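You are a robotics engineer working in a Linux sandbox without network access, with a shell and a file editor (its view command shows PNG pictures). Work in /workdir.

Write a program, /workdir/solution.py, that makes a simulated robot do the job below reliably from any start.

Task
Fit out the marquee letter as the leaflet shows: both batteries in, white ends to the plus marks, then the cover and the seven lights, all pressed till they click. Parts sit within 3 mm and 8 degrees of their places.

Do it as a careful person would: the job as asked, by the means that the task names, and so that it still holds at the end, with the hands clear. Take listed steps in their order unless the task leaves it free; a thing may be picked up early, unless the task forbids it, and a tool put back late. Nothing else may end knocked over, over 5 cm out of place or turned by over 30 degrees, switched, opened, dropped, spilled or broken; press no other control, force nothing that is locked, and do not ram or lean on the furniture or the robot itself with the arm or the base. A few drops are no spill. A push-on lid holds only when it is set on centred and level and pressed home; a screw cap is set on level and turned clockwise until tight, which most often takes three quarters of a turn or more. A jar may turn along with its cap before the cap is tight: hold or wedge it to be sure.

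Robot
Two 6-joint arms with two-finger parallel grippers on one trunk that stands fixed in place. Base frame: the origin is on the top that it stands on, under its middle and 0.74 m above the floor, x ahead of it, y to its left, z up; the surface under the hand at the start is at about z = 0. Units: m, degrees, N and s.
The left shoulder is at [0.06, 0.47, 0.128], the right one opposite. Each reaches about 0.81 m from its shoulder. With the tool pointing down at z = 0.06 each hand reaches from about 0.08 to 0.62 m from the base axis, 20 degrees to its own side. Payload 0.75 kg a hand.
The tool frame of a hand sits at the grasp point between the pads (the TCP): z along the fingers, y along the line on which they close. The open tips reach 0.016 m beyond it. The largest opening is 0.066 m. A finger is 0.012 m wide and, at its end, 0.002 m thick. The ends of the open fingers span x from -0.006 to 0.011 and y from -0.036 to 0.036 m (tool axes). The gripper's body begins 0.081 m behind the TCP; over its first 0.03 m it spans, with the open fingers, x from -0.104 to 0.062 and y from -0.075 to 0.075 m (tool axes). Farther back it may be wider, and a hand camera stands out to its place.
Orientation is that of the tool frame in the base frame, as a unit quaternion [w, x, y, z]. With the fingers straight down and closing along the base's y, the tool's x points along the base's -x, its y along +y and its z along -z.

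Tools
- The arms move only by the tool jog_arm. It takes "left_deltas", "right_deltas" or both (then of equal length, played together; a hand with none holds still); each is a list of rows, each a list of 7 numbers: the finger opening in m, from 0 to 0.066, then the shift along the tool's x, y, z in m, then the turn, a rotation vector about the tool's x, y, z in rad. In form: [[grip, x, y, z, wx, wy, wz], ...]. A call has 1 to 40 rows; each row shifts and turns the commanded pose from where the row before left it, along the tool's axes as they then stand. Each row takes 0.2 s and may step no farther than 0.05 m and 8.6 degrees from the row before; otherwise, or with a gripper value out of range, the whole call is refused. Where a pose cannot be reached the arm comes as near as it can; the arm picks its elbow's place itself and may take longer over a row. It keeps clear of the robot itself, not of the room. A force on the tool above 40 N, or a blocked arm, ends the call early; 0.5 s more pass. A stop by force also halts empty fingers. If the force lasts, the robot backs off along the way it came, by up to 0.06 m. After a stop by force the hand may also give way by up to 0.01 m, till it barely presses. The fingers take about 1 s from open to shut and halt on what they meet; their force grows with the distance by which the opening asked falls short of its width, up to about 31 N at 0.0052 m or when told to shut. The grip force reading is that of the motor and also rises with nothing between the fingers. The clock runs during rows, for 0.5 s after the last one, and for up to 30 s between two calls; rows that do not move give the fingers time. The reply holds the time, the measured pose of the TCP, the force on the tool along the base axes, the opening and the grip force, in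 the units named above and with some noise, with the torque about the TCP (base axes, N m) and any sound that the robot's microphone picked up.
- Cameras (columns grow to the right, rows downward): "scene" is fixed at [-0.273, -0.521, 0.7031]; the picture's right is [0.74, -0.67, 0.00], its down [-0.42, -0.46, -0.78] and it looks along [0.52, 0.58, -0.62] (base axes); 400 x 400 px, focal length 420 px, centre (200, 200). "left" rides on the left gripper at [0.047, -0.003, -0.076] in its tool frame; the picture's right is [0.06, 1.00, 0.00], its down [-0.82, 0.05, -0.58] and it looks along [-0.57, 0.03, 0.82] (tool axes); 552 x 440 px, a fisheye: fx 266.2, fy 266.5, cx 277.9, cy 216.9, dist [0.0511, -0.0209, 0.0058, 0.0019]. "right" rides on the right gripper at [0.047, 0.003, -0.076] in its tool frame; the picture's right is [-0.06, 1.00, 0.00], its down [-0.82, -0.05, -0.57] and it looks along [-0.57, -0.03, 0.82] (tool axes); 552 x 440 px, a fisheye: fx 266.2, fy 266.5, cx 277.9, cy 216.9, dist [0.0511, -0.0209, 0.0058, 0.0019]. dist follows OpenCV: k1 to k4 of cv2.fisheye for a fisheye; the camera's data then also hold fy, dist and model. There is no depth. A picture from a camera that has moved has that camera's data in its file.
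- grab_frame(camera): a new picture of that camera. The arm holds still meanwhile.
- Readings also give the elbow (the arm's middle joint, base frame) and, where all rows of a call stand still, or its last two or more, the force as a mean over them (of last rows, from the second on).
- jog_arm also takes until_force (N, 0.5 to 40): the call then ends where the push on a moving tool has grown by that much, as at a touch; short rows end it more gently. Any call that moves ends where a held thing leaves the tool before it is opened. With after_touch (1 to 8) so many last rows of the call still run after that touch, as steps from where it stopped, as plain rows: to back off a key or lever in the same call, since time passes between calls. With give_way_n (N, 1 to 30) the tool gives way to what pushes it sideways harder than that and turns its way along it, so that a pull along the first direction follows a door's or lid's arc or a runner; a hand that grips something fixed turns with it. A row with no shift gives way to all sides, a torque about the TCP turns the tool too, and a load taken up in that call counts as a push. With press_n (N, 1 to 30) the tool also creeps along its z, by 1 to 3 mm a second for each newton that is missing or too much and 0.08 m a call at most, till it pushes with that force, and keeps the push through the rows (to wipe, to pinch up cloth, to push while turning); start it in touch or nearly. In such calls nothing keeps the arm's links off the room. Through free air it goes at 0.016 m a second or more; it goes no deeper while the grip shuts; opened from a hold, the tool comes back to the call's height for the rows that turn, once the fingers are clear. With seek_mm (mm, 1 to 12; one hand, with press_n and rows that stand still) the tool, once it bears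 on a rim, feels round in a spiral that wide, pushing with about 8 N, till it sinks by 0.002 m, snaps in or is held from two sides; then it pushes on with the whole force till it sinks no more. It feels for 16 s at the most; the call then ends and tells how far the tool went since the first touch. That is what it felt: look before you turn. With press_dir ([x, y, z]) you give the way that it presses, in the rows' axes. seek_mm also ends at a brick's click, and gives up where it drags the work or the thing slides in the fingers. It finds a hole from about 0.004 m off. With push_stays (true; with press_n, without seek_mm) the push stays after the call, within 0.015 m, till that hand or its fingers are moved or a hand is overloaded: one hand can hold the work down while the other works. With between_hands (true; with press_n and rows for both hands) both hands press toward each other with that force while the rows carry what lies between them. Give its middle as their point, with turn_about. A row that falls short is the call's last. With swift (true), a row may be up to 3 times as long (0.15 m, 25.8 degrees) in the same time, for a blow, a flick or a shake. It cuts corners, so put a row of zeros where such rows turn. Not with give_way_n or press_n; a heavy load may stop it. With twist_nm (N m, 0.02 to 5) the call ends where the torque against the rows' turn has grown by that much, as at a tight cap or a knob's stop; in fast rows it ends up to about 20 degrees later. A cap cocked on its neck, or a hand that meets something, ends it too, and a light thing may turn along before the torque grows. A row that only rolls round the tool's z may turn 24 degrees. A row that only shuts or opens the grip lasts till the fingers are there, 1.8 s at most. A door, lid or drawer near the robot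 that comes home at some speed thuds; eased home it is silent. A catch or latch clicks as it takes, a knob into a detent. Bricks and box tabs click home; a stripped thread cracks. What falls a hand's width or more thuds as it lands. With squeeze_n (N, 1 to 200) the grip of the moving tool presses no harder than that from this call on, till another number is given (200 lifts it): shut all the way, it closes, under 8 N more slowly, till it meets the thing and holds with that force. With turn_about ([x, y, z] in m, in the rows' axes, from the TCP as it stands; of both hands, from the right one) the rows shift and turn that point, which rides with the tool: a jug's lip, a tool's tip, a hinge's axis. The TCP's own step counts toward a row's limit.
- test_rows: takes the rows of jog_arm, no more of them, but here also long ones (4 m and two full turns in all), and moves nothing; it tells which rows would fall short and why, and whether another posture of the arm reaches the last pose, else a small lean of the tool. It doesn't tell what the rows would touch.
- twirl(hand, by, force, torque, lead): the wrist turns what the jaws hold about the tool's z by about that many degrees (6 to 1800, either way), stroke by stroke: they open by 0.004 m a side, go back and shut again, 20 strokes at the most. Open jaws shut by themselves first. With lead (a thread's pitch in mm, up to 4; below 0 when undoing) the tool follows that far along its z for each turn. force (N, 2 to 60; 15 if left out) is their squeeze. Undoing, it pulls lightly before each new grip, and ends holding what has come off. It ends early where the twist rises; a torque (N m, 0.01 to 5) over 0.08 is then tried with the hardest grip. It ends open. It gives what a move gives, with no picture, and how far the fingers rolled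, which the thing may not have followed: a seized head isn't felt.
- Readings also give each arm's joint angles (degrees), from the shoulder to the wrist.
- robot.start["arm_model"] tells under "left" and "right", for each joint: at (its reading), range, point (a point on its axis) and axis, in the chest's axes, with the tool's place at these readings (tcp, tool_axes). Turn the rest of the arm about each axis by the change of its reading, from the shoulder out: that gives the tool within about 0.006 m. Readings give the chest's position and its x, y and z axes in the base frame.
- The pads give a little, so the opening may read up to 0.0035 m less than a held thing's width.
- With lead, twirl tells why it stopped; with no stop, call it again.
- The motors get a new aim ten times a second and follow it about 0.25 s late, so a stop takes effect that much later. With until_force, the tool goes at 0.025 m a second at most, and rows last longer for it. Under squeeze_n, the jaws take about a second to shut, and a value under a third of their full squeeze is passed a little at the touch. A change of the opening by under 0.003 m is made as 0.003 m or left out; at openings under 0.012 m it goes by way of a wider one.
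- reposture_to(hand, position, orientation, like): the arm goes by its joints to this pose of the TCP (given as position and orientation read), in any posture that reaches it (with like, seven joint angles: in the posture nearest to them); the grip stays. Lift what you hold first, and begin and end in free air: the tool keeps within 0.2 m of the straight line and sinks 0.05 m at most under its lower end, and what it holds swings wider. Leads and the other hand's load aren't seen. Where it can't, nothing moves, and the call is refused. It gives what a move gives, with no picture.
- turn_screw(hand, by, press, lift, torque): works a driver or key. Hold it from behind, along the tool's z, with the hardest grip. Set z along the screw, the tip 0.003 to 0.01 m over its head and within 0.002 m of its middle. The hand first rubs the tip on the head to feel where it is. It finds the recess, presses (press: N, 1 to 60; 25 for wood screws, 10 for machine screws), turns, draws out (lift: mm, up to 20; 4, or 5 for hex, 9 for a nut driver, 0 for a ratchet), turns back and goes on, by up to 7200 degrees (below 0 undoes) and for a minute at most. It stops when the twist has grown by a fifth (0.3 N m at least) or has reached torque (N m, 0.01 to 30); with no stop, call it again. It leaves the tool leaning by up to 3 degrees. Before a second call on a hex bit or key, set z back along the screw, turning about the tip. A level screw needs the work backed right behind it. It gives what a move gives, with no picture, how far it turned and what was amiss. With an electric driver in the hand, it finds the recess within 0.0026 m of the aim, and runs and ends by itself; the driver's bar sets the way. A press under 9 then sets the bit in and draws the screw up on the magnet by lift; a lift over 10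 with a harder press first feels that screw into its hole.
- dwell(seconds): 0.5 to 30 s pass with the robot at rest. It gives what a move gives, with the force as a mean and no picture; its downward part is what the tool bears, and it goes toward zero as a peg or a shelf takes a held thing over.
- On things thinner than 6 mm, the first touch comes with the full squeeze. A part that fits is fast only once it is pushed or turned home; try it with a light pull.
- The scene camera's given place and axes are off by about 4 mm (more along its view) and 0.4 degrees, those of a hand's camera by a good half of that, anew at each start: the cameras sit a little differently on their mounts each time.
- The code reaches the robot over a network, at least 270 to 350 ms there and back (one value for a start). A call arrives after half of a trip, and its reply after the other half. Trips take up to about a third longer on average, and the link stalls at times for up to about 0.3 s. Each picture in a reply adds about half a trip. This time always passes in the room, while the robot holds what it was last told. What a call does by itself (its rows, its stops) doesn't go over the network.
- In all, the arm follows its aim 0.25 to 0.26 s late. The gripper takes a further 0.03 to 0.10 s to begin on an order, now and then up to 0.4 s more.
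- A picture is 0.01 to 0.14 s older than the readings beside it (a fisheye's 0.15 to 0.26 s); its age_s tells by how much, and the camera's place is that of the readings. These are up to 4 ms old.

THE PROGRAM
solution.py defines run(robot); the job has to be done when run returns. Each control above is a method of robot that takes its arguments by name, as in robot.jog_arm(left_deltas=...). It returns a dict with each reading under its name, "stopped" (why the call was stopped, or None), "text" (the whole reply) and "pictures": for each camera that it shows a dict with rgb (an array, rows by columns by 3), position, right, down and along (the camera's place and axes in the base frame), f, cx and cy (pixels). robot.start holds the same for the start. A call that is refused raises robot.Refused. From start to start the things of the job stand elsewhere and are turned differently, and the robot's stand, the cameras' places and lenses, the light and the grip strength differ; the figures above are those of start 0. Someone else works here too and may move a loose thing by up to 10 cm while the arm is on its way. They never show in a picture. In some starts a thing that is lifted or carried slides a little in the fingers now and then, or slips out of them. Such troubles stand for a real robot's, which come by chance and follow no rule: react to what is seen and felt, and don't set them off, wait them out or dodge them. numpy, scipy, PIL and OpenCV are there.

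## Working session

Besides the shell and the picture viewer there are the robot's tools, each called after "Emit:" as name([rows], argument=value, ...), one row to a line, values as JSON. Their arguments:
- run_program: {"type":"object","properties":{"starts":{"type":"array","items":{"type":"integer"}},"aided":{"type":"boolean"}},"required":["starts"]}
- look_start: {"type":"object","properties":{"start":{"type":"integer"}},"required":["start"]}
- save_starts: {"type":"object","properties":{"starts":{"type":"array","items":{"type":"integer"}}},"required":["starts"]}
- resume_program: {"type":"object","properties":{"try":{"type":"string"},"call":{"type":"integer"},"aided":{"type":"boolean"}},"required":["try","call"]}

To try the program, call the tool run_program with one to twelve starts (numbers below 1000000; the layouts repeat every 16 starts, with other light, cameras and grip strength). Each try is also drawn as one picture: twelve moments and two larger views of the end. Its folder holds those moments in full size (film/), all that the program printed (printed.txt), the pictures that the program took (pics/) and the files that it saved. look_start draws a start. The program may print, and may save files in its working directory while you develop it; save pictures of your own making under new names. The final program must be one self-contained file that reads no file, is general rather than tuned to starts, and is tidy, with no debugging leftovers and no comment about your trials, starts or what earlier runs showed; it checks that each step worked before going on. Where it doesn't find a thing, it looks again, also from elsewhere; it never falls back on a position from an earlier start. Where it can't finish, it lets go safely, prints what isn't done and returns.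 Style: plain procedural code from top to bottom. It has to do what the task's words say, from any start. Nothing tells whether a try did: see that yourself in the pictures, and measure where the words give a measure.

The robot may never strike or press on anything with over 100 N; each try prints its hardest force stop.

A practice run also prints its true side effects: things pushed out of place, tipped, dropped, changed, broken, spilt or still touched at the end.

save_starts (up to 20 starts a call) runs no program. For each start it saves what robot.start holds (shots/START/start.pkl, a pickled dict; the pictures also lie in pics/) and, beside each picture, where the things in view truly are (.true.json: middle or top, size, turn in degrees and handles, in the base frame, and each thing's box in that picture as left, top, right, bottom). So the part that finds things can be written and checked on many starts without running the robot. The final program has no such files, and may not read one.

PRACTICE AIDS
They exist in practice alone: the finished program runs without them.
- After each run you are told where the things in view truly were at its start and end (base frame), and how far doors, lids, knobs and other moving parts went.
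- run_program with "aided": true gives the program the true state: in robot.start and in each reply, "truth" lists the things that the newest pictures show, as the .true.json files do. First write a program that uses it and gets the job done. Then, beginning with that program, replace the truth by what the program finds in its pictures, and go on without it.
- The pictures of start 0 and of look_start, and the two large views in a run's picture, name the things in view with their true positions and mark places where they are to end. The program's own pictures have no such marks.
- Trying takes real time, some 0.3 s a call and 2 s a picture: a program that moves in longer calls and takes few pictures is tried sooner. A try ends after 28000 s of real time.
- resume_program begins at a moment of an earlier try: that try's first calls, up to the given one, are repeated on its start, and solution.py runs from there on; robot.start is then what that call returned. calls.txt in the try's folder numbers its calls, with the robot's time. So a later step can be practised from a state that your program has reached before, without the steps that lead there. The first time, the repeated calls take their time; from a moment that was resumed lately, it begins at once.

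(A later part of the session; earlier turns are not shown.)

```bash
cd /workdir; ls; ls src dev; wc -l src/*; cat src/00_head* src/10_base*
```

```text
dev
pics
runs
shots
show.py
solution.py
src
start0
v
dev:
__pycache__
a.py
b.py
ba.pkl
ba.py
build.py
e1.py
e2.py
e3.py
e4.py
e5.py
ed.py
err.py
harness.py
kin.py
lag.py
lag2.py
lag3.py
lag4.py
lag5.py
lag6.py
lag7.py
lag8.py
lint.py
off.py
self.pkl
self.py
solution_025.py
solution_034.py
solution_next.py
sum.py
t_117.py
t_aim.py
t_bat.py
t_cover.py
t_ctl.py
t_depth.py
t_find.py
t_hand.py
t_hand2.py
t_pivot.py
t_plan.py
t_push.py
t_reg.py
t_roll.py
t_shape.py
t_truth.py
use.sh
vis.py
x0.py
x1.py
x2.py
x3.py
x4.py
x5.py
x6.py
x7.py
x8.py
x9.py
xd.py
xm.py
xr.py
xs.py
xw.py

src:
00_head.py
10_base.py
20_letter.py
30_parts.py
40_room.py
50_find.py
60_plan.py
70_handle.py
80_run.py
    5 src/00_head.py
  336 src/10_base.py
  208 src/20_letter.py
  133 src/30_parts.py
  208 src/40_room.py
  285 src/50_find.py
  200 src/60_plan.py
  237 src/70_handle.py
  122 src/80_run.py
 1734 total
"""Fit out the marquee letter: two batteries, their cover and seven lights, each pressed till it snaps.

The hand cameras first see the letter from many postures, which gives its place and the arms' errors.
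Each part is then found by its colour and outline, gripped, measured in the fingers and pushed home.
"""
import re
from itertools import product
from types import SimpleNamespace

import cv2
import numpy as np
from scipy.ndimage import gaussian_filter1d, map_coordinates
from scipy.spatial.transform import Rotation

rad = np.radians
norm = np.linalg.norm
X, Y, Z = np.eye(3)
HANDS = ("left", "right")
LIGHTS = ("blue", "green", "yellow")
NAMES = {"battery": "battery", "cover": "cover", "blue": "blue light", "green": "green light", "yellow": "yellow light"}
S = SimpleNamespace()


class Trouble(Exception):
    """A step did not work; the caller may try it again."""


# ---------------------------------------------------------------- poses (4 x 4 matrices)

def turn(vector):
    return cv2.Rodrigues(np.asarray(vector, float))[0]


def turn_of(matrix):
    return Rotation.from_matrix(matrix[:3, :3]).as_rotvec()


def pose(position=(0, 0, 0), axes=np.eye(3)):
    result = np.eye(4)
    result[:3, :3], result[:3, 3] = axes, position
    return result


def inverse(frame):
    return pose(-frame[:3, :3].T @ frame[:3, 3], frame[:3, :3].T)


def place(frame, points):
    return np.asarray(points) @ frame[:3, :3].T + frame[:3, 3]


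def shifted(frame, offset):
    return pose(frame[:3, 3] + offset, frame[:3, :3])


def nudged(frame, step):
    """The frame shifted by step[:3] and turned about its own origin by step[3:]."""
    return pose(frame[:3, 3] + step[:3], turn(step[3:]) @ frame[:3, :3])


def difference(goal, frame):
    return np.r_[goal[:3, 3] - frame[:3, 3], turn_of(goal[:3, :3] @ frame[:3, :3].T)]


def unit(vector):
    return vector / (norm(vector, axis=-1, keepdims=True) + 1e-12)


def swing(start, end):
    """The least turn that takes one direction to another."""
    axis = np.cross(start, end)
    return turn(unit(axis) * np.arctan2(norm(axis), start @ end))


def downward(yaw, pitch=0.0, roll=0.0):
    """Tool axes with the fingers down, in degrees; a positive pitch lowers the camera's side."""
    return turn(Z * rad(yaw)) @ np.diag([-1.0, 1.0, -1.0]) @ turn(-Y * rad(pitch)) @ turn(X * rad(roll))


# ---------------------------------------------------------------- the arms' kinematics

UPPER_ARM, FOREARM, HAND_LENGTH, ELBOW_OFFSET = 0.3059, 0.3, 0.1998, rad(11.23)
JOINT_LOW = rad([-170, -98, 24, -135, 14, -168])
JOINT_HIGH = rad([170, 66, 172, 135, 120, 168])
JOINT_PLAY = rad([0.4, 0.7, 0.55, 0.05, 0.1, 0.05])
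JOINT_STIFFNESS = np.array([45.0, 230.0, 200.0, 25.0, 35.0, 10.0])
CAMERA = np.array([0.047, 0.0, -0.076])
WIDEST = 0.066


def chain(hand, q):
    """The tool's pose, and a point and a direction for each joint's axis."""
    waist = turn(Z * q[0])
    shoulder = S.shoulder[hand]
    elbow = shoulder + waist @ turn(Y * (q[1] + ELBOW_OFFSET))[:, 2] * UPPER_ARM
    fore = waist @ turn(Y * (q[1] + q[2])) @ turn(Z * q[3])
    wrist = elbow + fore[:, 2] * FOREARM
    axes = fore @ turn(Y * q[4]) @ turn(Z * q[5])
    points = np.array([shoulder, shoulder, elbow, wrist, wrist, wrist])
    directions = np.array([Z, waist[:, 1], waist[:, 1], fore[:, 2], fore[:, 1], axes[:, 2]])
    return pose(wrist + axes[:, 2] * HAND_LENGTH, axes), points, directions


def joints(hand, tool):
    """Joint angles for one tool pose or a stack of them; out of reach, the arm is stretched."""
    wrist = tool[..., :3, 3] - tool[..., :3, 2] * HAND_LENGTH - S.shoulder[hand]
    reach = np.clip(norm(wrist, axis=-1), 0.02, UPPER_ARM + FOREARM - 1e-6)
    waist = np.arctan2(wrist[..., 1], wrist[..., 0])
    lean = np.arctan2(np.hypot(wrist[..., 0], wrist[..., 1]), wrist[..., 2])
    upper = lean - np.arccos((UPPER_ARM ** 2 + reach ** 2 - FOREARM ** 2) / (2 * UPPER_ARM * reach))
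    fore = lean + np.arccos((FOREARM ** 2 + reach ** 2 - UPPER_ARM ** 2) / (2 * FOREARM * reach))
    frame = Rotation.from_euler("ZY", np.stack([waist, fore], -1)).as_matrix()
    m = np.swapaxes(frame, -1, -2) @ tool[..., :3, :3]
    return np.stack([waist, upper - ELBOW_OFFSET, fore - upper + ELBOW_OFFSET,
                     np.arctan2(m[..., 1, 2], m[..., 0, 2]), np.arccos(np.clip(m[..., 2, 2], -1, 1)),
                     np.arctan2(m[..., 2, 1], -m[..., 2, 0])], -1)


def joint_margin(q):
    return np.minimum(q - JOINT_LOW, JOINT_HIGH - q).min(-1)


def read_pose(hand):
    w, x, y, z = S.reply[hand + "_orientation"]
    return pose(S.reply[hand + "_position"], Rotation.from_quat([x, y, z, w]).as_matrix())


# ---------------------------------------------------------------- where the hands truly are
# Each arm has 19 errors: the shift and tilt of its foot, the zero of each joint, the sag of
# shoulder and elbow, and the shift and turn of its camera on the mount.

ARM_SPREAD = np.r_[[0.005] * 3, rad([0.7, 0.7, 1.5, 1.5, 1.5, 3, 3, 3, 0.4, 0.4]), [0.002] * 3, rad([0.25] * 3)]


def error_axes(hand, reading):
    """Point, direction and share of each turning error of the arm, from its foot outward."""
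    _, points, directions = chain(hand, joints(hand, reading))
    levers = norm((reading[:3, 3] - reading[:3, 2] * 0.1 - points[1:3])[:, :2], axis=1) / 0.3 - 1
    foot = S.shoulder[hand]
    return [(3, foot, X, 1), (4, foot, Y, 1), (5, foot, Z, 1),
            (6, points[1], directions[1], 1), (11, points[1], directions[1], levers[0]),
            (7, points[2], directions[2], 1), (12, points[2], directions[2], levers[1]),
            (8, points[3], directions[3], 1), (9, points[4], directions[4], 1), (10, points[5], directions[5], 1)]


def distortion(hand, reading):
    """The rigid motion that takes the hand from where it is read to where it is."""
    errors = S.errors[hand]
    motion = pose(errors[:3])
    for index, point, direction, share in error_axes(hand, reading):
        axes = turn(direction * errors[index] * share)
        motion = motion @ pose(point - axes @ point, axes)
    return motion


def true_pose(hand):
    reading = read_pose(hand)
    return distortion(hand, reading) @ reading


def reading_for(hand, goal):
    reading = goal
    for _ in range(4):
        reading = inverse(distortion(hand, reading)) @ goal
    return reading


def true_camera(view):
    errors = S.errors[view.hand]
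    return distortion(view.hand, view.reading) @ view.read_camera @ pose(errors[13:16], turn(errors[16:]))


def true_tool(view):
    return distortion(view.hand, view.reading) @ view.reading


def calibrate():
    """Fit the letter's pose and both arms' errors to all the sightings of the letter."""
    count = len(ARM_SPREAD)
    spread = np.r_[1.0, 1.0, 1.0, ARM_SPREAD, ARM_SPREAD]
    for _ in range(4):
        normal = np.diag(spread ** -2.0)
        pull = -normal @ np.r_[0, 0, 0, S.errors["left"], S.errors["right"]]
        for view in S.sightings:
            camera = true_camera(view)
            eye, first = camera[:3, 3], 3 + count * HANDS.index(view.hand)
            slopes = np.zeros((6, len(spread)))
            slopes[:2, :2] = -np.eye(2)
            slopes[:, 2] = -np.r_[np.cross(Z, eye - S.letter[:3, 3]), Z]
            slopes[:3, first:first + 3] = np.eye(3)
            for index, point, direction, share in error_axes(view.hand, view.reading):
                slopes[:, first + index] = np.r_[np.cross(direction, eye - point), direction] * share
            slopes[:3, first + 13:first + 16] = slopes[3:, first + 16:first + 19] = camera[:3, :3]
            miss = difference(S.letter @ view.seen_from, camera)
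            weight = view.certainty / (1 + miss @ view.certainty @ miss / max(30.0, 3e4 / len(S.sightings) ** 3))
            normal += slopes.T @ weight @ slopes
            pull += slopes.T @ weight @ miss
        step = np.linalg.solve(normal, pull)
        S.letter = nudged(S.letter, np.r_[step[:2], 0, 0, 0, step[2]])
        S.errors = {"left": S.errors["left"] + step[3:3 + count], "right": S.errors["right"] + step[3 + count:]}


# ---------------------------------------------------------------- moving

def other_hand(hand):
    return HANDS[hand == "left"]


def listen(reply):
    """Keep the sounds of parts that go home or come out again."""
    for line in reply["text"].splitlines():
        if line.startswith("heard"):
            S.sounds += re.findall("snap|pop", line)
    return reply


def jog(hand, steps, **options):
    rows = [[float(v) for v in (S.opening[hand], *step[:3, 3], *turn_of(step))] for step in steps]
    S.reply = listen(S.robot.jog_arm(**{hand + "_deltas": rows}, **options))
    note_reply()  #dev
    return S.reply["stopped"]


def check_grip(hand, stopped):
    """After a stop or a change in the fingers' opening, see whether they still hold their part."""
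    part = S.held
    if part and part.hand == hand and (stopped or S.reply[hand + "_gripper_width"] < part.grip - 0.003):
        jog(hand, [np.eye(4)] * 4)
        part.grip = S.reply[hand + "_gripper_width"]
        if part.grip < 0.003:
            S.held = None
            raise Trouble("the %s slipped out of the fingers" % NAMES[part.kind])


def play(hand, readings, rest=2, **options):
    """Shift the hand's aim as from each reading to the next, then hold still for some rows; tells of a stop."""
    for before, after in zip(readings, readings[1:]):
        S.slack[hand] = np.clip(S.slack[hand] + joints(hand, after) - joints(hand, before), -JOINT_PLAY, JOINT_PLAY)
    steps = [inverse(a) @ b for a, b in zip(readings, readings[1:])] + [np.eye(4)] * rest
    for first in range(0, len(steps), 40):
        stopped = jog(hand, steps[first:first + 40], **options)
        check_grip(hand, stopped)
        if stopped:
            return True
    return False


def straight(start, end, stride=0.015):
    step = difference(end, start)
    count = int(max(norm(step[:3]) / stride, norm(step[3:]) / 0.13)) + 1
    return [nudged(start, step * i / count) for i in range(count + 1)]


def steer(hand, start, end):
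    """Shift the hand's aim as from one set of joint angles to another nearby."""
    return play(hand, straight(chain(hand, start)[0], chain(hand, end)[0]))


def through_play(hand, turns):
    """The angles by which the joints' aims must first cross their play before the joints turn this way."""
    return np.sign(turns) * np.maximum(0.8 * JOINT_PLAY - np.sign(turns) * S.slack[hand], 0) * (abs(turns) > rad(0.06))


def back_off(hand, away):
    """Leave in a straight line."""
    start = read_pose(hand)
    path = straight(start, reading_for(hand, shifted(true_pose(hand), away)), 0.01)
    lead = through_play(hand, joints(hand, path[1]) - joints(hand, start))
    play(hand, straight(start, chain(hand, joints(hand, start) + lead)[0])
         + [chain(hand, joints(hand, frame) + lead)[0] for frame in path[1:]], rest=3)


def creep(hand, miss, tip):
    """Make good a small shift of a point of the tool and a small turn, sparing the joints that stick."""
    start, slack = joints(hand, read_pose(hand)), S.slack[hand]
    tool, points, directions = chain(hand, start)
    slopes = np.c_[np.cross(directions, place(tool, tip) - points), directions].T
    turns = np.linalg.solve(slopes, np.r_[0, 0, miss[2], 0, 0, 0])
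    weighted = slopes.T / np.r_[0.0005, 0.0005, 0.001, rad([1, 1, 1])] ** 2
    turns += np.linalg.solve(weighted @ slopes + np.diag(rad([1, 1, 1, 3, 3, 3]) ** -2), weighted @ (miss - slopes @ turns))
    turns += through_play(hand, turns)
    if steer(hand, start, start + turns):
        raise Trouble("the %s hand met something" % hand)
    S.slack[hand] = np.clip(slack + turns - (joints(hand, read_pose(hand)) - start), -JOINT_PLAY, JOINT_PLAY)


def approach(hand, goal, away, tip=np.zeros(3)):
    """Bring a point of the tool to where the goal has it, in ever shorter steps, unless it touches something first.

    Gives what is left to go.
    """
    for step, share in enumerate((0.75, 0.5, 0.3, 0.16, 0.07) + (0,) * 10):
        tool = true_pose(hand)
        left = place(goal, tip) - place(tool, tip)
        touches = step > 0 and S.reply[hand + "_contact_force"][2] > 10
        if touches or (step > 5 and norm(left * [1, 1, 0.5]) < 0.0009 + 0.0001 * max(0, step - 9)):
            break
        creep(hand, np.r_[left + away * share, difference(goal, tool)[3:]], tip)
    left = place(goal, tip) - place(true_pose(hand), tip)
    note('approach', step, fmt(-left, 1000), 'a%.1f' % np.degrees(norm(difference(goal, true_pose(hand))[3:])))  #dev
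    return left


def springs(hand):
    """How far each joint's aim must lead for each newton of downward push, and the hand's stiffness that way."""
    tool, points, directions = chain(hand, joints(hand, read_pose(hand)))
    torques = -np.cross(directions, tool[:3, 3] - points)[:, 2]
    return torques / JOINT_STIFFNESS, 1 / (torques ** 2 / JOINT_STIFFNESS).sum()


def push_down(hand, depth):
    """Push straight down by about this depth, harder step by step, till it snaps or jams; then stop pushing."""
    sounds, step, start = len(S.sounds), 0.0025, read_pose(hand)
    aim, wanted, force, gone = joints(hand, start), 0.0, 0.0, 0.0
    aim -= through_play(hand, joints(hand, shifted(start, -Z * step)) - aim)
    trace = []  #dev
    while "snap" not in S.sounds[sounds:] and force < (22 if gone > 0.3 * depth else 9) and gone < depth + 0.005:
        lead, stiffness = springs(hand)
        force, wanted = max(0.0, wanted - gone) * stiffness, wanted + step
        last, aim = aim, joints(hand, shifted(start, -Z * (gone + step))) + lead * force
        if steer(hand, last, aim):
            raise Trouble("the %s hand was stopped in a push" % hand)
        gone = start[2, 3] - read_pose(hand)[2, 3]
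        trace.append('%.1f:%.0f' % ((depth - gone) * 1000, S.reply[hand + '_contact_force'][2]) + held_truth(hand))  #dev
    note('push', ' '.join(trace), 'side', fmt((read_pose(hand) - start)[:2, 3], 1000), S.sounds[sounds:])  #dev
    steer(hand, aim, joints(hand, shifted(start, -Z * gone)) - springs(hand)[0])


def ease_up(hand):
    """Raise the hand's aim till the hand begins to follow, so that it will not sink when the fingers open."""
    start = read_pose(hand)
    for _ in range(4):
        if read_pose(hand)[2, 3] < start[2, 3] + 0.0004:
            play(hand, straight(start, shifted(start, Z * 0.0015)))
    note('ease', fmt((read_pose(hand) - start)[:3, 3], 1000))  #dev


def set_fingers(hand, opening):
    S.opening[hand] = opening
    play(hand, [], rest=4)
    return S.reply[hand + "_gripper_width"]
```

```bash
cd /workdir; cat src/40_room* src/60_plan*
```

```text
# ---------------------------------------------------------------- keeping clear

# Blocks in the letter's frame: x from, x to, y from, y to, top.
BLOCKS = [(-0.134, 0.136, -0.3, 0.3, BOARD_TOP), (-0.072, 0.002, -0.267, -0.135, 0.023),
          (-0.117, -0.049, -0.092, 0.092, FACE_TOP), (0.012, 0.056, -0.03, 0.03, FACE_TOP),
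          (-0.049, 0.117, 0.03, 0.076, FACE_TOP), (-0.049, 0.117, -0.076, -0.03, FACE_TOP),
          (-0.029, 0.041, 0.076, 0.097, 0.023), (-0.029, 0.041, -0.097, -0.076, 0.023),
          (0.117, 0.127, 0.036, 0.07, 0.023), (0.117, 0.127, -0.07, -0.036, 0.023),
          (-0.127, -0.117, -0.085, 0.085, 0.023)]
BLOCKS += [(BOX_X + x - 0.0015, BOX_X + x + 0.0015, -0.034, 0.034, BOX_TOP) for x in (-0.0275, 0.0275)]
BLOCKS += [(BOX_X - 0.029, BOX_X + 0.029, y - 0.004, y + 0.004, BOX_TOP) for y in (-0.03, 0.03)]
BLOCKS += [(x - 0.0105, x + 0.0105, y - 0.003, y + 0.003, 0.023) for x in (-0.024, -0.069) for y in (0.168, 0.202)]
BLOCKS += [(x - 0.003, x + 0.003, 0.165, 0.205, 0.015) for x in (-0.024, -0.069)]
RACK_HOLES = [(-0.013, -0.167 - 0.034 * i) for i in range(3)] + [(-0.057, -0.15 - 0.034 * i) for i in range(4)]
LEAFLET_FOOT, LEAFLET_LEAN, LEAFLET_TOP = 0.145, rad(27), 0.27
FAR = 0.08


def ground(point):
    """The height of what lies under a point."""
    x, y, _ = place(inverse(S.letter), point)
    return max([0.0] + [top for x0, x1, y0, y1, top in BLOCKS if x0 <= x <= x1 and y0 <= y <= y1])


def part_rods(kind, frame):
    """A part as rods with round ends: two points and a radius."""
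    if kind == "battery":
        rods = [(-Z * 0.019, Z * 0.019, 0.008)]
    elif kind == "cover":
        rods = [(np.array([-0.03, y, -0.003]), np.array([0.03, y, -0.003]), 0.006) for y in np.linspace(-0.025, 0.025, 6)]
        rods.append((np.array([-0.01, 0, 0.006]), np.array([0.01, 0, 0.006]), 0.008))
    else:
        rods = [(Z * 0, Z * 0, GLOBE), (Z * 0.009, Z * 0.014, COLLAR), (Z * 0.018, Z * (STEM_END - STEM), STEM)]
    return [(place(frame, a), place(frame, b), radius) for a, b, radius in rods]


def part_balls(kind, frame):
    """A part as balls: rows of x, y, z and radius."""
    return np.array([[*point, radius] for a, b, radius in part_rods(kind, frame)
                     for point in np.linspace(a, b, int(norm(b - a) / 0.009) + 2)])


def hand_balls(opening):
    """The hand as balls in the tool's frame, with more to spare the farther from the fingertips."""
    balls = []
    for side in (-1, 1):
        for z in (0.0155, 0.012, 0.008, 0.003, -0.003, -0.01, -0.017, -0.024, -0.031):
            low, high, thick = (np.interp(-z, [-row[0] for row in FINGER], [row[i] for row in FINGER]) for i in (1, 2, 3))
            corners = [(x, y) for x in np.linspace(low + 0.0005, high - 0.0005, 3) for y in (0, thick - 0.001)]
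            flanks = [(x, y) for x in (low, high) for y in np.linspace(0, thick - 0.001, int(thick / 0.007) + 2)[1:-1]]
            balls += [(x, side * (opening / 2 + 0.0008 + y), z, 0.0005 + 0.06 * (0.016 - z)) for x, y in corners + flanks]
        balls += [(0, side * (opening / 2 + y), z, 0.022) for y in (0.02, 0.032) for z in (-0.05, -0.07)]
    balls += [(x, y, -0.098, 0.022) for x in (-0.045, -0.015, 0.015) for y in np.linspace(-0.06, 0.06, 6)]
    balls += [(x, y, -0.11, 0.026) for x in (-0.085, -0.06) for y in (-0.015, 0.015)]
    balls += [(0.047, y, z, 0.02) for y in (-0.006, 0.006) for z in (-0.084, -0.1)]
    balls += [(0, 0, z, 0.05) for z in (-0.14, -0.17, -0.2)]
    return np.array(balls)


def rod_distance(points, a, b):
    along = b - a
    share = np.clip(((points - a) * along).sum(-1) / ((along * along).sum(-1) + 1e-12), 0, 1)
    return norm(points - a - share[..., None] * along, axis=-1)


def elbows(hand, q):
    upper = q[..., 1] + ELBOW_OFFSET
    return S.shoulder[hand] + UPPER_ARM * np.stack([np.sin(upper) * np.cos(q[..., 0]), np.sin(upper) * np.sin(q[..., 0]),
                                                    np.cos(upper)], -1)


def other_arm(hand):
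    other = other_hand(hand)
    tool = true_pose(other)
    elbow, wrist = elbows(other, joints(other, tool)), place(tool, -Z * HAND_LENGTH)
    return [(S.shoulder[other], elbow, 0.07), (elbow, wrist, 0.07), (wrist, place(tool, -Z * 0.08), 0.13)]


def room_distance(points, rods):
    """How far each point is from the table, the blocks and the rods, up to FAR."""
    distance = np.minimum(points[:, 2], FAR)
    low, high = points.min(0) - FAR, points.max(0) + FAR
    if S.letter is not None:
        local = place(inverse(S.letter), points)
        sheet = (LEAFLET_FOOT - local[:, 0]) * np.cos(LEAFLET_LEAN) + local[:, 2] * np.sin(LEAFLET_LEAN)
        distance = np.minimum(distance, np.maximum(sheet, local[:, 2] - LEAFLET_TOP))
        near = np.flatnonzero(local[:, 2] < BOX_TOP + FAR)
        x, y, z = local[near].T
        for x0, x1, y0, y1, top in BLOCKS:
            gaps = np.stack([np.maximum(x0 - x, x - x1), np.maximum(y0 - y, y - y1), z - top])
            distance[near] = np.minimum(distance[near], norm(np.maximum(gaps, 0), axis=0) + np.minimum(gaps.max(0), 0))
    for a, b, radius in rods:
        if (np.maximum(a, b) + radius > low).all() and (np.minimum(a, b) - radius < high).all():
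            near = np.flatnonzero(points[:, 2] < max(a[2], b[2]) + radius + FAR)
            distance[near] = np.minimum(distance[near], rod_distance(points[near], a, b) - radius)
    return distance


def fitted_parts():
    return [SimpleNamespace(kind=job.kind, frame=S.letter @ job.spot) for job in S.jobs if job.done]


def room_rods(but=None):
    """The trunk, the arms' feet, the sockets, and the parts but one."""
    rods = [(Z * 0.0, Z * 0.04, 0.058), (Z * 0.04, np.array([-0.12, 0, 0.6]), 0.04)]
    for shoulder in S.shoulder.values():
        foot = shoulder * [1, 1, 0]
        rods += [(foot, shoulder, 0.093), (foot - Z * 0.14, foot - Z * 0.14, 0.19)]
    for part in S.parts + fitted_parts():
        if but is None or norm(part.frame[:3, 3] - but.frame[:3, 3]) > 0.008:
            rods += part_rods(part.kind, part.frame)
    if S.letter is not None:
        rods += [(place(S.letter, [x, y, 0.03]), place(S.letter, [x, y, 0.038]), 0.0095) for _, x, y in SOCKETS]
    return rods


def clearance(hand, tools, balls, rods, margin=0.0):
    """For a stack of tool poses, the least gap between the arm and the room; below 0 with a joint past its margin."""
    q = joints(hand, tools)
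    gaps = np.full(len(tools), -1.0)
    usable = np.flatnonzero(joint_margin(q) > margin)
    if len(usable):
        tools, elbow = tools[usable], elbows(hand, q[usable])[:, None]
        points = np.einsum("nij,mj->nmi", tools[:, :3, :3], balls[:, :3]) + tools[:, None, :3, 3]
        own = (rod_distance(points, S.shoulder[hand], elbow) - 0.04 - balls[:, 3]).min(1)
        wrist = (tools[:, :3, 3] - tools[:, :3, 2] * HAND_LENGTH)[:, None]
        points = np.concatenate([points, wrist + (elbow - wrist) * np.linspace(0.2, 1, 5)[:, None]], 1)
        distance = room_distance(points.reshape(-1, 3), rods).reshape(len(tools), -1)
        gaps[usable] = np.minimum(own, (distance - np.r_[balls[:, 3], [0.05] * 5]).min(1))
    return gaps


def carried_balls(hand):
    if S.held is not None and S.held.hand == hand:
        return np.vstack([hand_balls(S.opening[hand]), part_balls(S.held.kind, S.held.in_hand)])
    return hand_balls(S.opening[hand])


def by_joints(hand, start, end):
    """Tool poses from one pose to another with all joints turning evenly."""
    first, last = joints(hand, start), joints(hand, end)
    count = int(max(abs(last - first).max() / 0.11, 1))
    while True:
        path = [chain(hand, first + (last - first) * i / count)[0] for i in range(count + 1)]
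        if all(norm(step[:3]) < 0.03 and norm(step[3:]) < 0.125 for step in map(difference, path, path[1:])):
            return path[1:]
        count += 1 + count // 8


def route(hand, goal):
    """A clear way to the goal, as true tool poses: direct, over raised points or by a high one."""
    start, balls, rods = true_pose(hand), carried_balls(hand), room_rods() + other_arm(hand)
    margin = min(0.0, joint_margin(joints(hand, start)) - rad(1))
    ends = clearance(hand, np.array([start, goal]), balls, rods, margin)
    ways = [[start, goal]]
    for rise in (0.04, 0.08, 0.13):
        ways += [[start, shifted(start, Z * rise), goal], [start, shifted(goal, Z * rise), goal],
                 [start, shifted(start, Z * rise), shifted(goal, Z * rise), goal]]
    for rise in (0.0, 0.05):
        for share in (0.5, 0.0, 1.0):
            waist, roll = (joints(hand, start) * (1 - share) + joints(hand, goal) * share)[[0, 5]]
            for posture in ((0, 80, 0, 100), (-25, 105, 0, 100), (10, 55, 0, 105)):
                high = chain(hand, np.r_[waist, rad(posture), roll])[0]
                ways.append([start, shifted(start, Z * rise), high, shifted(goal, Z * rise), goal])
    for wanted in (0.015, 0.006):
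        for way in ways:
            path = [frame for a, b in zip(way, way[1:]) for frame in by_joints(hand, a, b)]
            points = np.array([frame[:3, 3] for frame in path])
            needed = np.minimum(wanted, np.minimum(*(gap - 0.002 + 0.15 * norm(points - end[:3, 3], axis=1)
                                                     for gap, end in zip(ends, (start, goal)))))
            if (clearance(hand, np.array(path), balls, rods, margin) > needed).all():
                return path
    return None


def travel(hand, goal, rest=3):
    for _ in range(2):
        path = route(hand, goal)
        if path is None:
            raise Trouble("no clear way for the %s hand" % hand)
        readings = [reading_for(hand, frame) for frame in path]
        if not play(hand, straight(read_pose(hand), readings[0], 0.035) + readings[1:], rest):
            return
        back_off(hand, Z * 0.02)
    raise Trouble("the %s hand was stopped on its way" % hand)


def side_of(hand):
    return 1 if hand == "left" else -1


def park(hand):
    goal = pose([0.27, 0.47 * side_of(hand), 0.24], downward(0))
    if norm(true_pose(hand)[:3, 3] - goal[:3, 3]) > 0.03:
        travel(hand, goal, rest=0)


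def viewpoints(hand, target, distances, pitches, rolls=(0,)):
    """Clear tool poses from which the hand's camera has the target just beyond the fingertips."""
    tools = np.array([pose(target - axes @ (CAMERA + distance * np.array([-0.3, 0, 0.95])), axes)
                      for axes in (downward(yaw, pitch, roll) for yaw in range(0, 360, 20) for pitch in pitches for roll in rolls)
                      for distance in distances])
    tools = tools[joint_margin(joints(hand, tools)) > rad(6)]
    if not len(tools):
        return tools
    return tools[clearance(hand, tools, carried_balls(hand), room_rods() + other_arm(hand)) > 0.02]


# ---------------------------------------------------------------- planning a grasp

GOOD_COST = 5.0
TIP_X = 0.0015
RAKE = 0.025
BETWEEN_CLIPS = 0.006
GRIPPER_CORNERS = np.array([(-0.1, 0, -0.11), (0.06, 0, -0.1), (0, -0.07, -0.1), (0, 0.07, -0.1)])


def width_of(kind, in_hand):
    if kind == "cover":
        return 2 * HANDLE[1]
    if abs(in_hand[1, 2]) > 0.8:
        return 2 * CELL_HALF if kind == "battery" else GLOBE + STEM_END
    return 2 * (CELL if kind == "battery" else GLOBE)


def holds(kind):
    """Ways to hold a part: its frame in the tool's frame, and how badly each suits carrying and pushing."""
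    if kind == "cover":
        return [(pose([TIP_X, 0, 0.012], turn(Y * rad(180 + pitch))) @ pose(-Z * 0.007), 0.0, abs(pitch) / 15)
                for pitch in (0, -10, 10, -20, 20, -35, 35)]
    ways, offsets = [], (TIP_X, -0.002, 0.005)
    if kind == "battery":
        shifts = (0, -0.0035, 0.0035, -0.009, 0.009, -0.016, 0.016)
        for end, pitch, shift in product((90, -90), (0, -10, 10, -20, 20, -35, 35), shifts):
            in_hand = pose([TIP_X, 0, 0.0125], turn(Y * rad(end + pitch))) @ pose(Z * shift)
            ways.append((in_hand, abs(shift) * 50, abs(pitch) / 10 + abs(shift) * 300))
        return ways + [(pose([x, 0, 0.011], swing(Z, side * Y)), 4, 9) for side in (-1, 1) for x in offsets]
    pitches = (42, 35, 49, 28, 56, 63, 77, 92, 107, 135, 160, 20, 10, 0, -20, -35, -45, -55, -65, -77, -92, -107, -135, -160)
    for pitch, skew, depth in product(pitches, (0, -12, 12, -25, 25), (0.01, 0.0125)):
        weak = max(0, abs(pitch - 42) - 4) / 15 if pitch > 0 else 3 + abs(pitch) / 30
        in_hand = pose([TIP_X, 0, depth], turn(Y * rad(pitch)) @ turn(X * rad(skew)))
        ways.append((in_hand, abs(skew) / 10 + (depth - 0.01) * 300, weak + 9 * (abs(pitch) > 65 or abs(skew) > 12)))
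    return ways + [(pose([x, side * 0.0085, 0.008], turn(X * side * rad(80))), 5, 9) for side in (-1, 1) for x in offsets]


def tools_for(kind, frame, in_hand):
    """The tool poses that have the part at this frame, whichever way it is spun about its own axis."""
    angles = rad(np.arange(0, 360, 180 if kind == "cover" else 5 if kind == "battery" else 10))
    spins = np.tile(np.eye(4), (len(angles), 1, 1))
    spins[:, :3, :3] = Rotation.from_rotvec(angles[:, None] * Z).as_matrix()
    return frame @ spins @ inverse(in_hand)


def strain(hand, tools, pushing):
    """How awkward each pose is: near a joint's stop or the arm's own foot, lopsided, or twisting the forearm in a push."""
    q = joints(hand, tools)
    margin = joint_margin(q)
    cost = 3 * np.exp(-margin / rad(7)) + (tools[:, 2, 1] / 0.25) ** 2 * (not pushing)
    corners = np.einsum("nij,mj->nmi", tools[:, :3, :3], GRIPPER_CORNERS) + tools[:, None, :3, 3]
    cost += np.clip((0.142 - rod_distance(corners, S.shoulder[hand] * [1, 1, 0], S.shoulder[hand]).min(1)) * 500, 0, 5)
    if pushing:
        outward = np.c_[np.cos(q[:, 0]), np.sin(q[:, 0])]
        cost += 4 * (tools[:, 0, 2] * outward[:, 1] - tools[:, 1, 2] * outward[:, 0]) ** 2
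    return np.where((margin > rad(3)) & (tools[:, 2, 2] < -0.35) & (cost < 9), cost, np.inf)


def best_tool(hand, tools, cost, opening, rods, least):
    """Of these poses, the cheapest with room to come in, to work and to go out again."""
    usable = np.flatnonzero(np.isfinite(cost))
    tools, cost = tools[usable], cost[usable]
    if not len(tools):
        return np.inf, None
    stages = np.tile(tools, (6, 1, 1, 1))
    for stage, (back, up) in zip(stages, ((0, 0), (0, 0.008), (0.015, 0), (0.05, 0), (0, 0.025), (0, 0.05))):
        stage[:, :3, 3] += Z * up - tools[:, :3, 2] * back
    gaps = clearance(hand, stages.reshape(-1, 4, 4), hand_balls(opening), rods).reshape(6, -1)
    cost = cost + 3 * np.exp(-np.maximum(gaps[1:].min(0), 0) / 0.003) + np.exp(-np.maximum(gaps[0] - least, 0) / 0.001)
    cost[gaps.min(0) < least] = np.inf
    return cost.min(), tools[cost.argmin()]


def alike(tools, tool):
    """Which of the poses are turned by less than 13 degrees from the one."""
    return np.einsum("nij,ij->n", tools[:, :3, :3], tool[:3, :3]) > 2.95


def staleness(tools):
    """An extra cost for the poses that were tried before."""
    return 2.5 * sum(alike(tools, tried) & (norm(tools[:, :3, 3] - tried[:3, 3], axis=1) < 0.008) for tried in S.tried)


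def way_to_take(hand, part, in_hand):
    """Cost, tool pose and finger opening for taking the part with this hold."""
    tools = tools_for(part.kind, part.frame, in_hand)
    cost, rods = strain(hand, tools, False) + staleness(tools), room_rods(part)
    for spare, dislike in ((0.012, 0), (0.006, 1.5)):
        opening = width_of(part.kind, in_hand) + spare
        total, tool = best_tool(hand, tools, cost + dislike, opening, rods, 0.0)
        if total < np.inf:
            break
    return total, tool, opening


def way_to_put(hand, part, in_hand, target, spins=slice(None)):
    """Cost and tool pose for setting the part at the target with this hold.

    The fingers would wedge in the box unless they hold a battery by its middle and lean away from the wall beside it.
    """
    tools = tools_for(part.kind, target, in_hand)[spins]
    cost, least = strain(hand, tools, True), 0.0
    if part.kind == "battery":
        to_wall = unit((target[:3, 3] - place(S.letter, X * BOX_X)) * [1, 1, 0])
        off_middle = abs(place(inverse(in_hand), [TIP_X, 0, 0.0125])[2])
        cost[(off_middle > BETWEEN_CLIPS) | (tools[:, :3, 2] @ to_wall < np.sin(rad(8)))] = np.inf
        least = -0.003
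    elif part.kind in LIGHTS:
        cost += staleness(tools)
    return best_tool(hand, tools, cost, width_of(part.kind, in_hand) + 0.003, room_rods(part), least)


def plan_grasp(parts, target, dearest):
    """The best way to take one of the parts such that it can be pushed in at the target, if one is given."""
    options = []
    for hand in HANDS:
        for in_hand, loose, weak in holds(parts[0].kind):
            dislike = loose if target is None else loose + weak
            if dislike < dearest:
                putting = 0 if target is None else strain(hand, tools_for(parts[0].kind, target, in_hand), True).min()
                options += [(dislike + putting + strain(hand, tools_for(part.kind, part.frame, in_hand), False).min(),
                             dislike, part, hand, in_hand) for part in parts if dislike + putting < dearest]
    best = None
    for least, dislike, part, hand, in_hand in sorted(options, key=lambda option: option[0]):
        if least + 0.7 * (best is not None) >= dearest:
            break
        cost, tool, opening = way_to_take(hand, part, in_hand)
        cost += dislike
        if cost < dearest and target is not None:
            cost += way_to_put(hand, part, in_hand, target)[0]
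        if cost < dearest:
            dearest, best = cost, SimpleNamespace(cost=cost, part=part, hand=hand, in_hand=in_hand, tool=tool, opening=opening)
    return best


def plan_rake(part):
    """A tool pose with one fingertip behind a round part that is hemmed in, and the way to drag it clear."""
    middle, radius, opening = part.frame[:3, 3], CELL if part.kind == "battery" else GLOBE, 0.03
    rods, balls, best = room_rods(part), part_balls(part.kind, part.frame), SimpleNamespace(cost=np.inf)
    for heading in range(0, 360, 15):
        way = turn(Z * rad(heading)) @ X
        gaps = [(room_distance(balls[:, :3] + Z * 0.004 + way * far, rods) - balls[:, 3]).min()
                for far in (0, 0.005, 0.012, RAKE)]
        if abs(way @ part.frame[:3, 2]) > 0.5 or min(gaps) < gaps[0] - 0.0005:
            continue
        tools, dislikes = [], []
        for side, pitch, roll, rise in product((-1, 1), (0, -15, 15, -30, 30), (0, -12, 12, -22, 22), rad([10, 25, 38, 50])):
            axes = downward(heading + 90 * side, pitch, roll)
            tip = middle - way * (radius * np.cos(rise) + 0.0005) + Z * radius * np.sin(rise)
            tools.append(pose(tip - axes @ [TIP_X, side * opening / 2, 0.016], axes))
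            dislikes.append(6 * rise + abs(pitch) / 30 - 300 * room_distance(middle[None] + way * RAKE + Z * 0.012, rods)[0])
        tools = np.array(tools)
        for hand in HANDS:
            free = np.minimum(*(clearance(hand, pose(way * far) @ tools, hand_balls(opening), rods)
                                for far in (RAKE / 2, RAKE))) > 0
            cost, tool = best_tool(hand, tools[free], (strain(hand, tools, True) + dislikes)[free], opening, rods, 0.0)
            if cost < best.cost:
                best = SimpleNamespace(cost=cost, part=part, hand=hand, tool=tool, opening=opening, way=way)
    return best


def resting_frames(part, tilt):
    """Places on the board, clear of everything, where the part could lie with this tilt, in every heading."""
    spots = place(S.letter, [(x, y, BOARD_TOP) for x in np.linspace(-0.09, 0.09, 7) for y in np.linspace(-0.255, 0.255, 18)])
    room = room_distance(spots + Z * 0.05, room_rods(part))
    around = [turn(Z * angle) @ X * reach for angle in rad(np.arange(0, 360, 30)) for reach in (0.015, 0.03, 0.043)]
    flat = [max(ground(spot + offset) for offset in around) for spot in spots]
    axes = turn(Y * (tilt + {"battery": np.pi / 2, "cover": 0.0}.get(part.kind, np.pi / 2 - LIGHT_SLOPE)))
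    height = max(radius - z for _, _, z, radius in part_balls(part.kind, pose(axes=axes))) - 0.001 * (part.kind not in LIGHTS)
    return [pose(spot + Z * height, turn(Z * yaw) @ axes) for spot, gap, top in zip(spots, room, flat)
            if gap > 0.045 and top <= BOARD_TOP for yaw in rad(np.arange(0, 360, 30))]


def plan_rest(part, target, tilt):
    """A tool pose that lays the held part down where it can well be taken for the target."""
    frames, kind, options = resting_frames(part, tilt), part.kind, []
    if not frames:
        return None
    usual = [in_hand for in_hand, loose, weak in holds(kind) if loose + weak < 0.01]
    for hand in HANDS:
        for in_hand in usual:
            putting = strain(hand, tools_for(kind, target, in_hand), True).min()
            options.append([putting + strain(hand, tools_for(kind, frame, in_hand), False).min() for frame in frames])
    least = np.min(options, 0) + [strain(part.hand, tools_for(kind, frame, part.in_hand), False).min() for frame in frames]
    best, dearest = None, np.inf
    for index in np.argsort(least)[:40]:
        if least[index] + 2.5 >= dearest:
            break
        tools = tools_for(kind, frames[index], part.in_hand)
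        cost, tool = best_tool(part.hand, tools, strain(part.hand, tools, False), width_of(kind, part.in_hand) + 0.008,
                               room_rods(part), -0.001)
        if cost < dearest:
            grasp = plan_grasp([SimpleNamespace(kind=kind, frame=frames[index])], target, GOOD_COST)
            cost += grasp.cost if grasp else 20
            if cost < dearest:
                best, dearest = tool, cost
    note('rest', len(frames), dearest)  #dev
    return best
```

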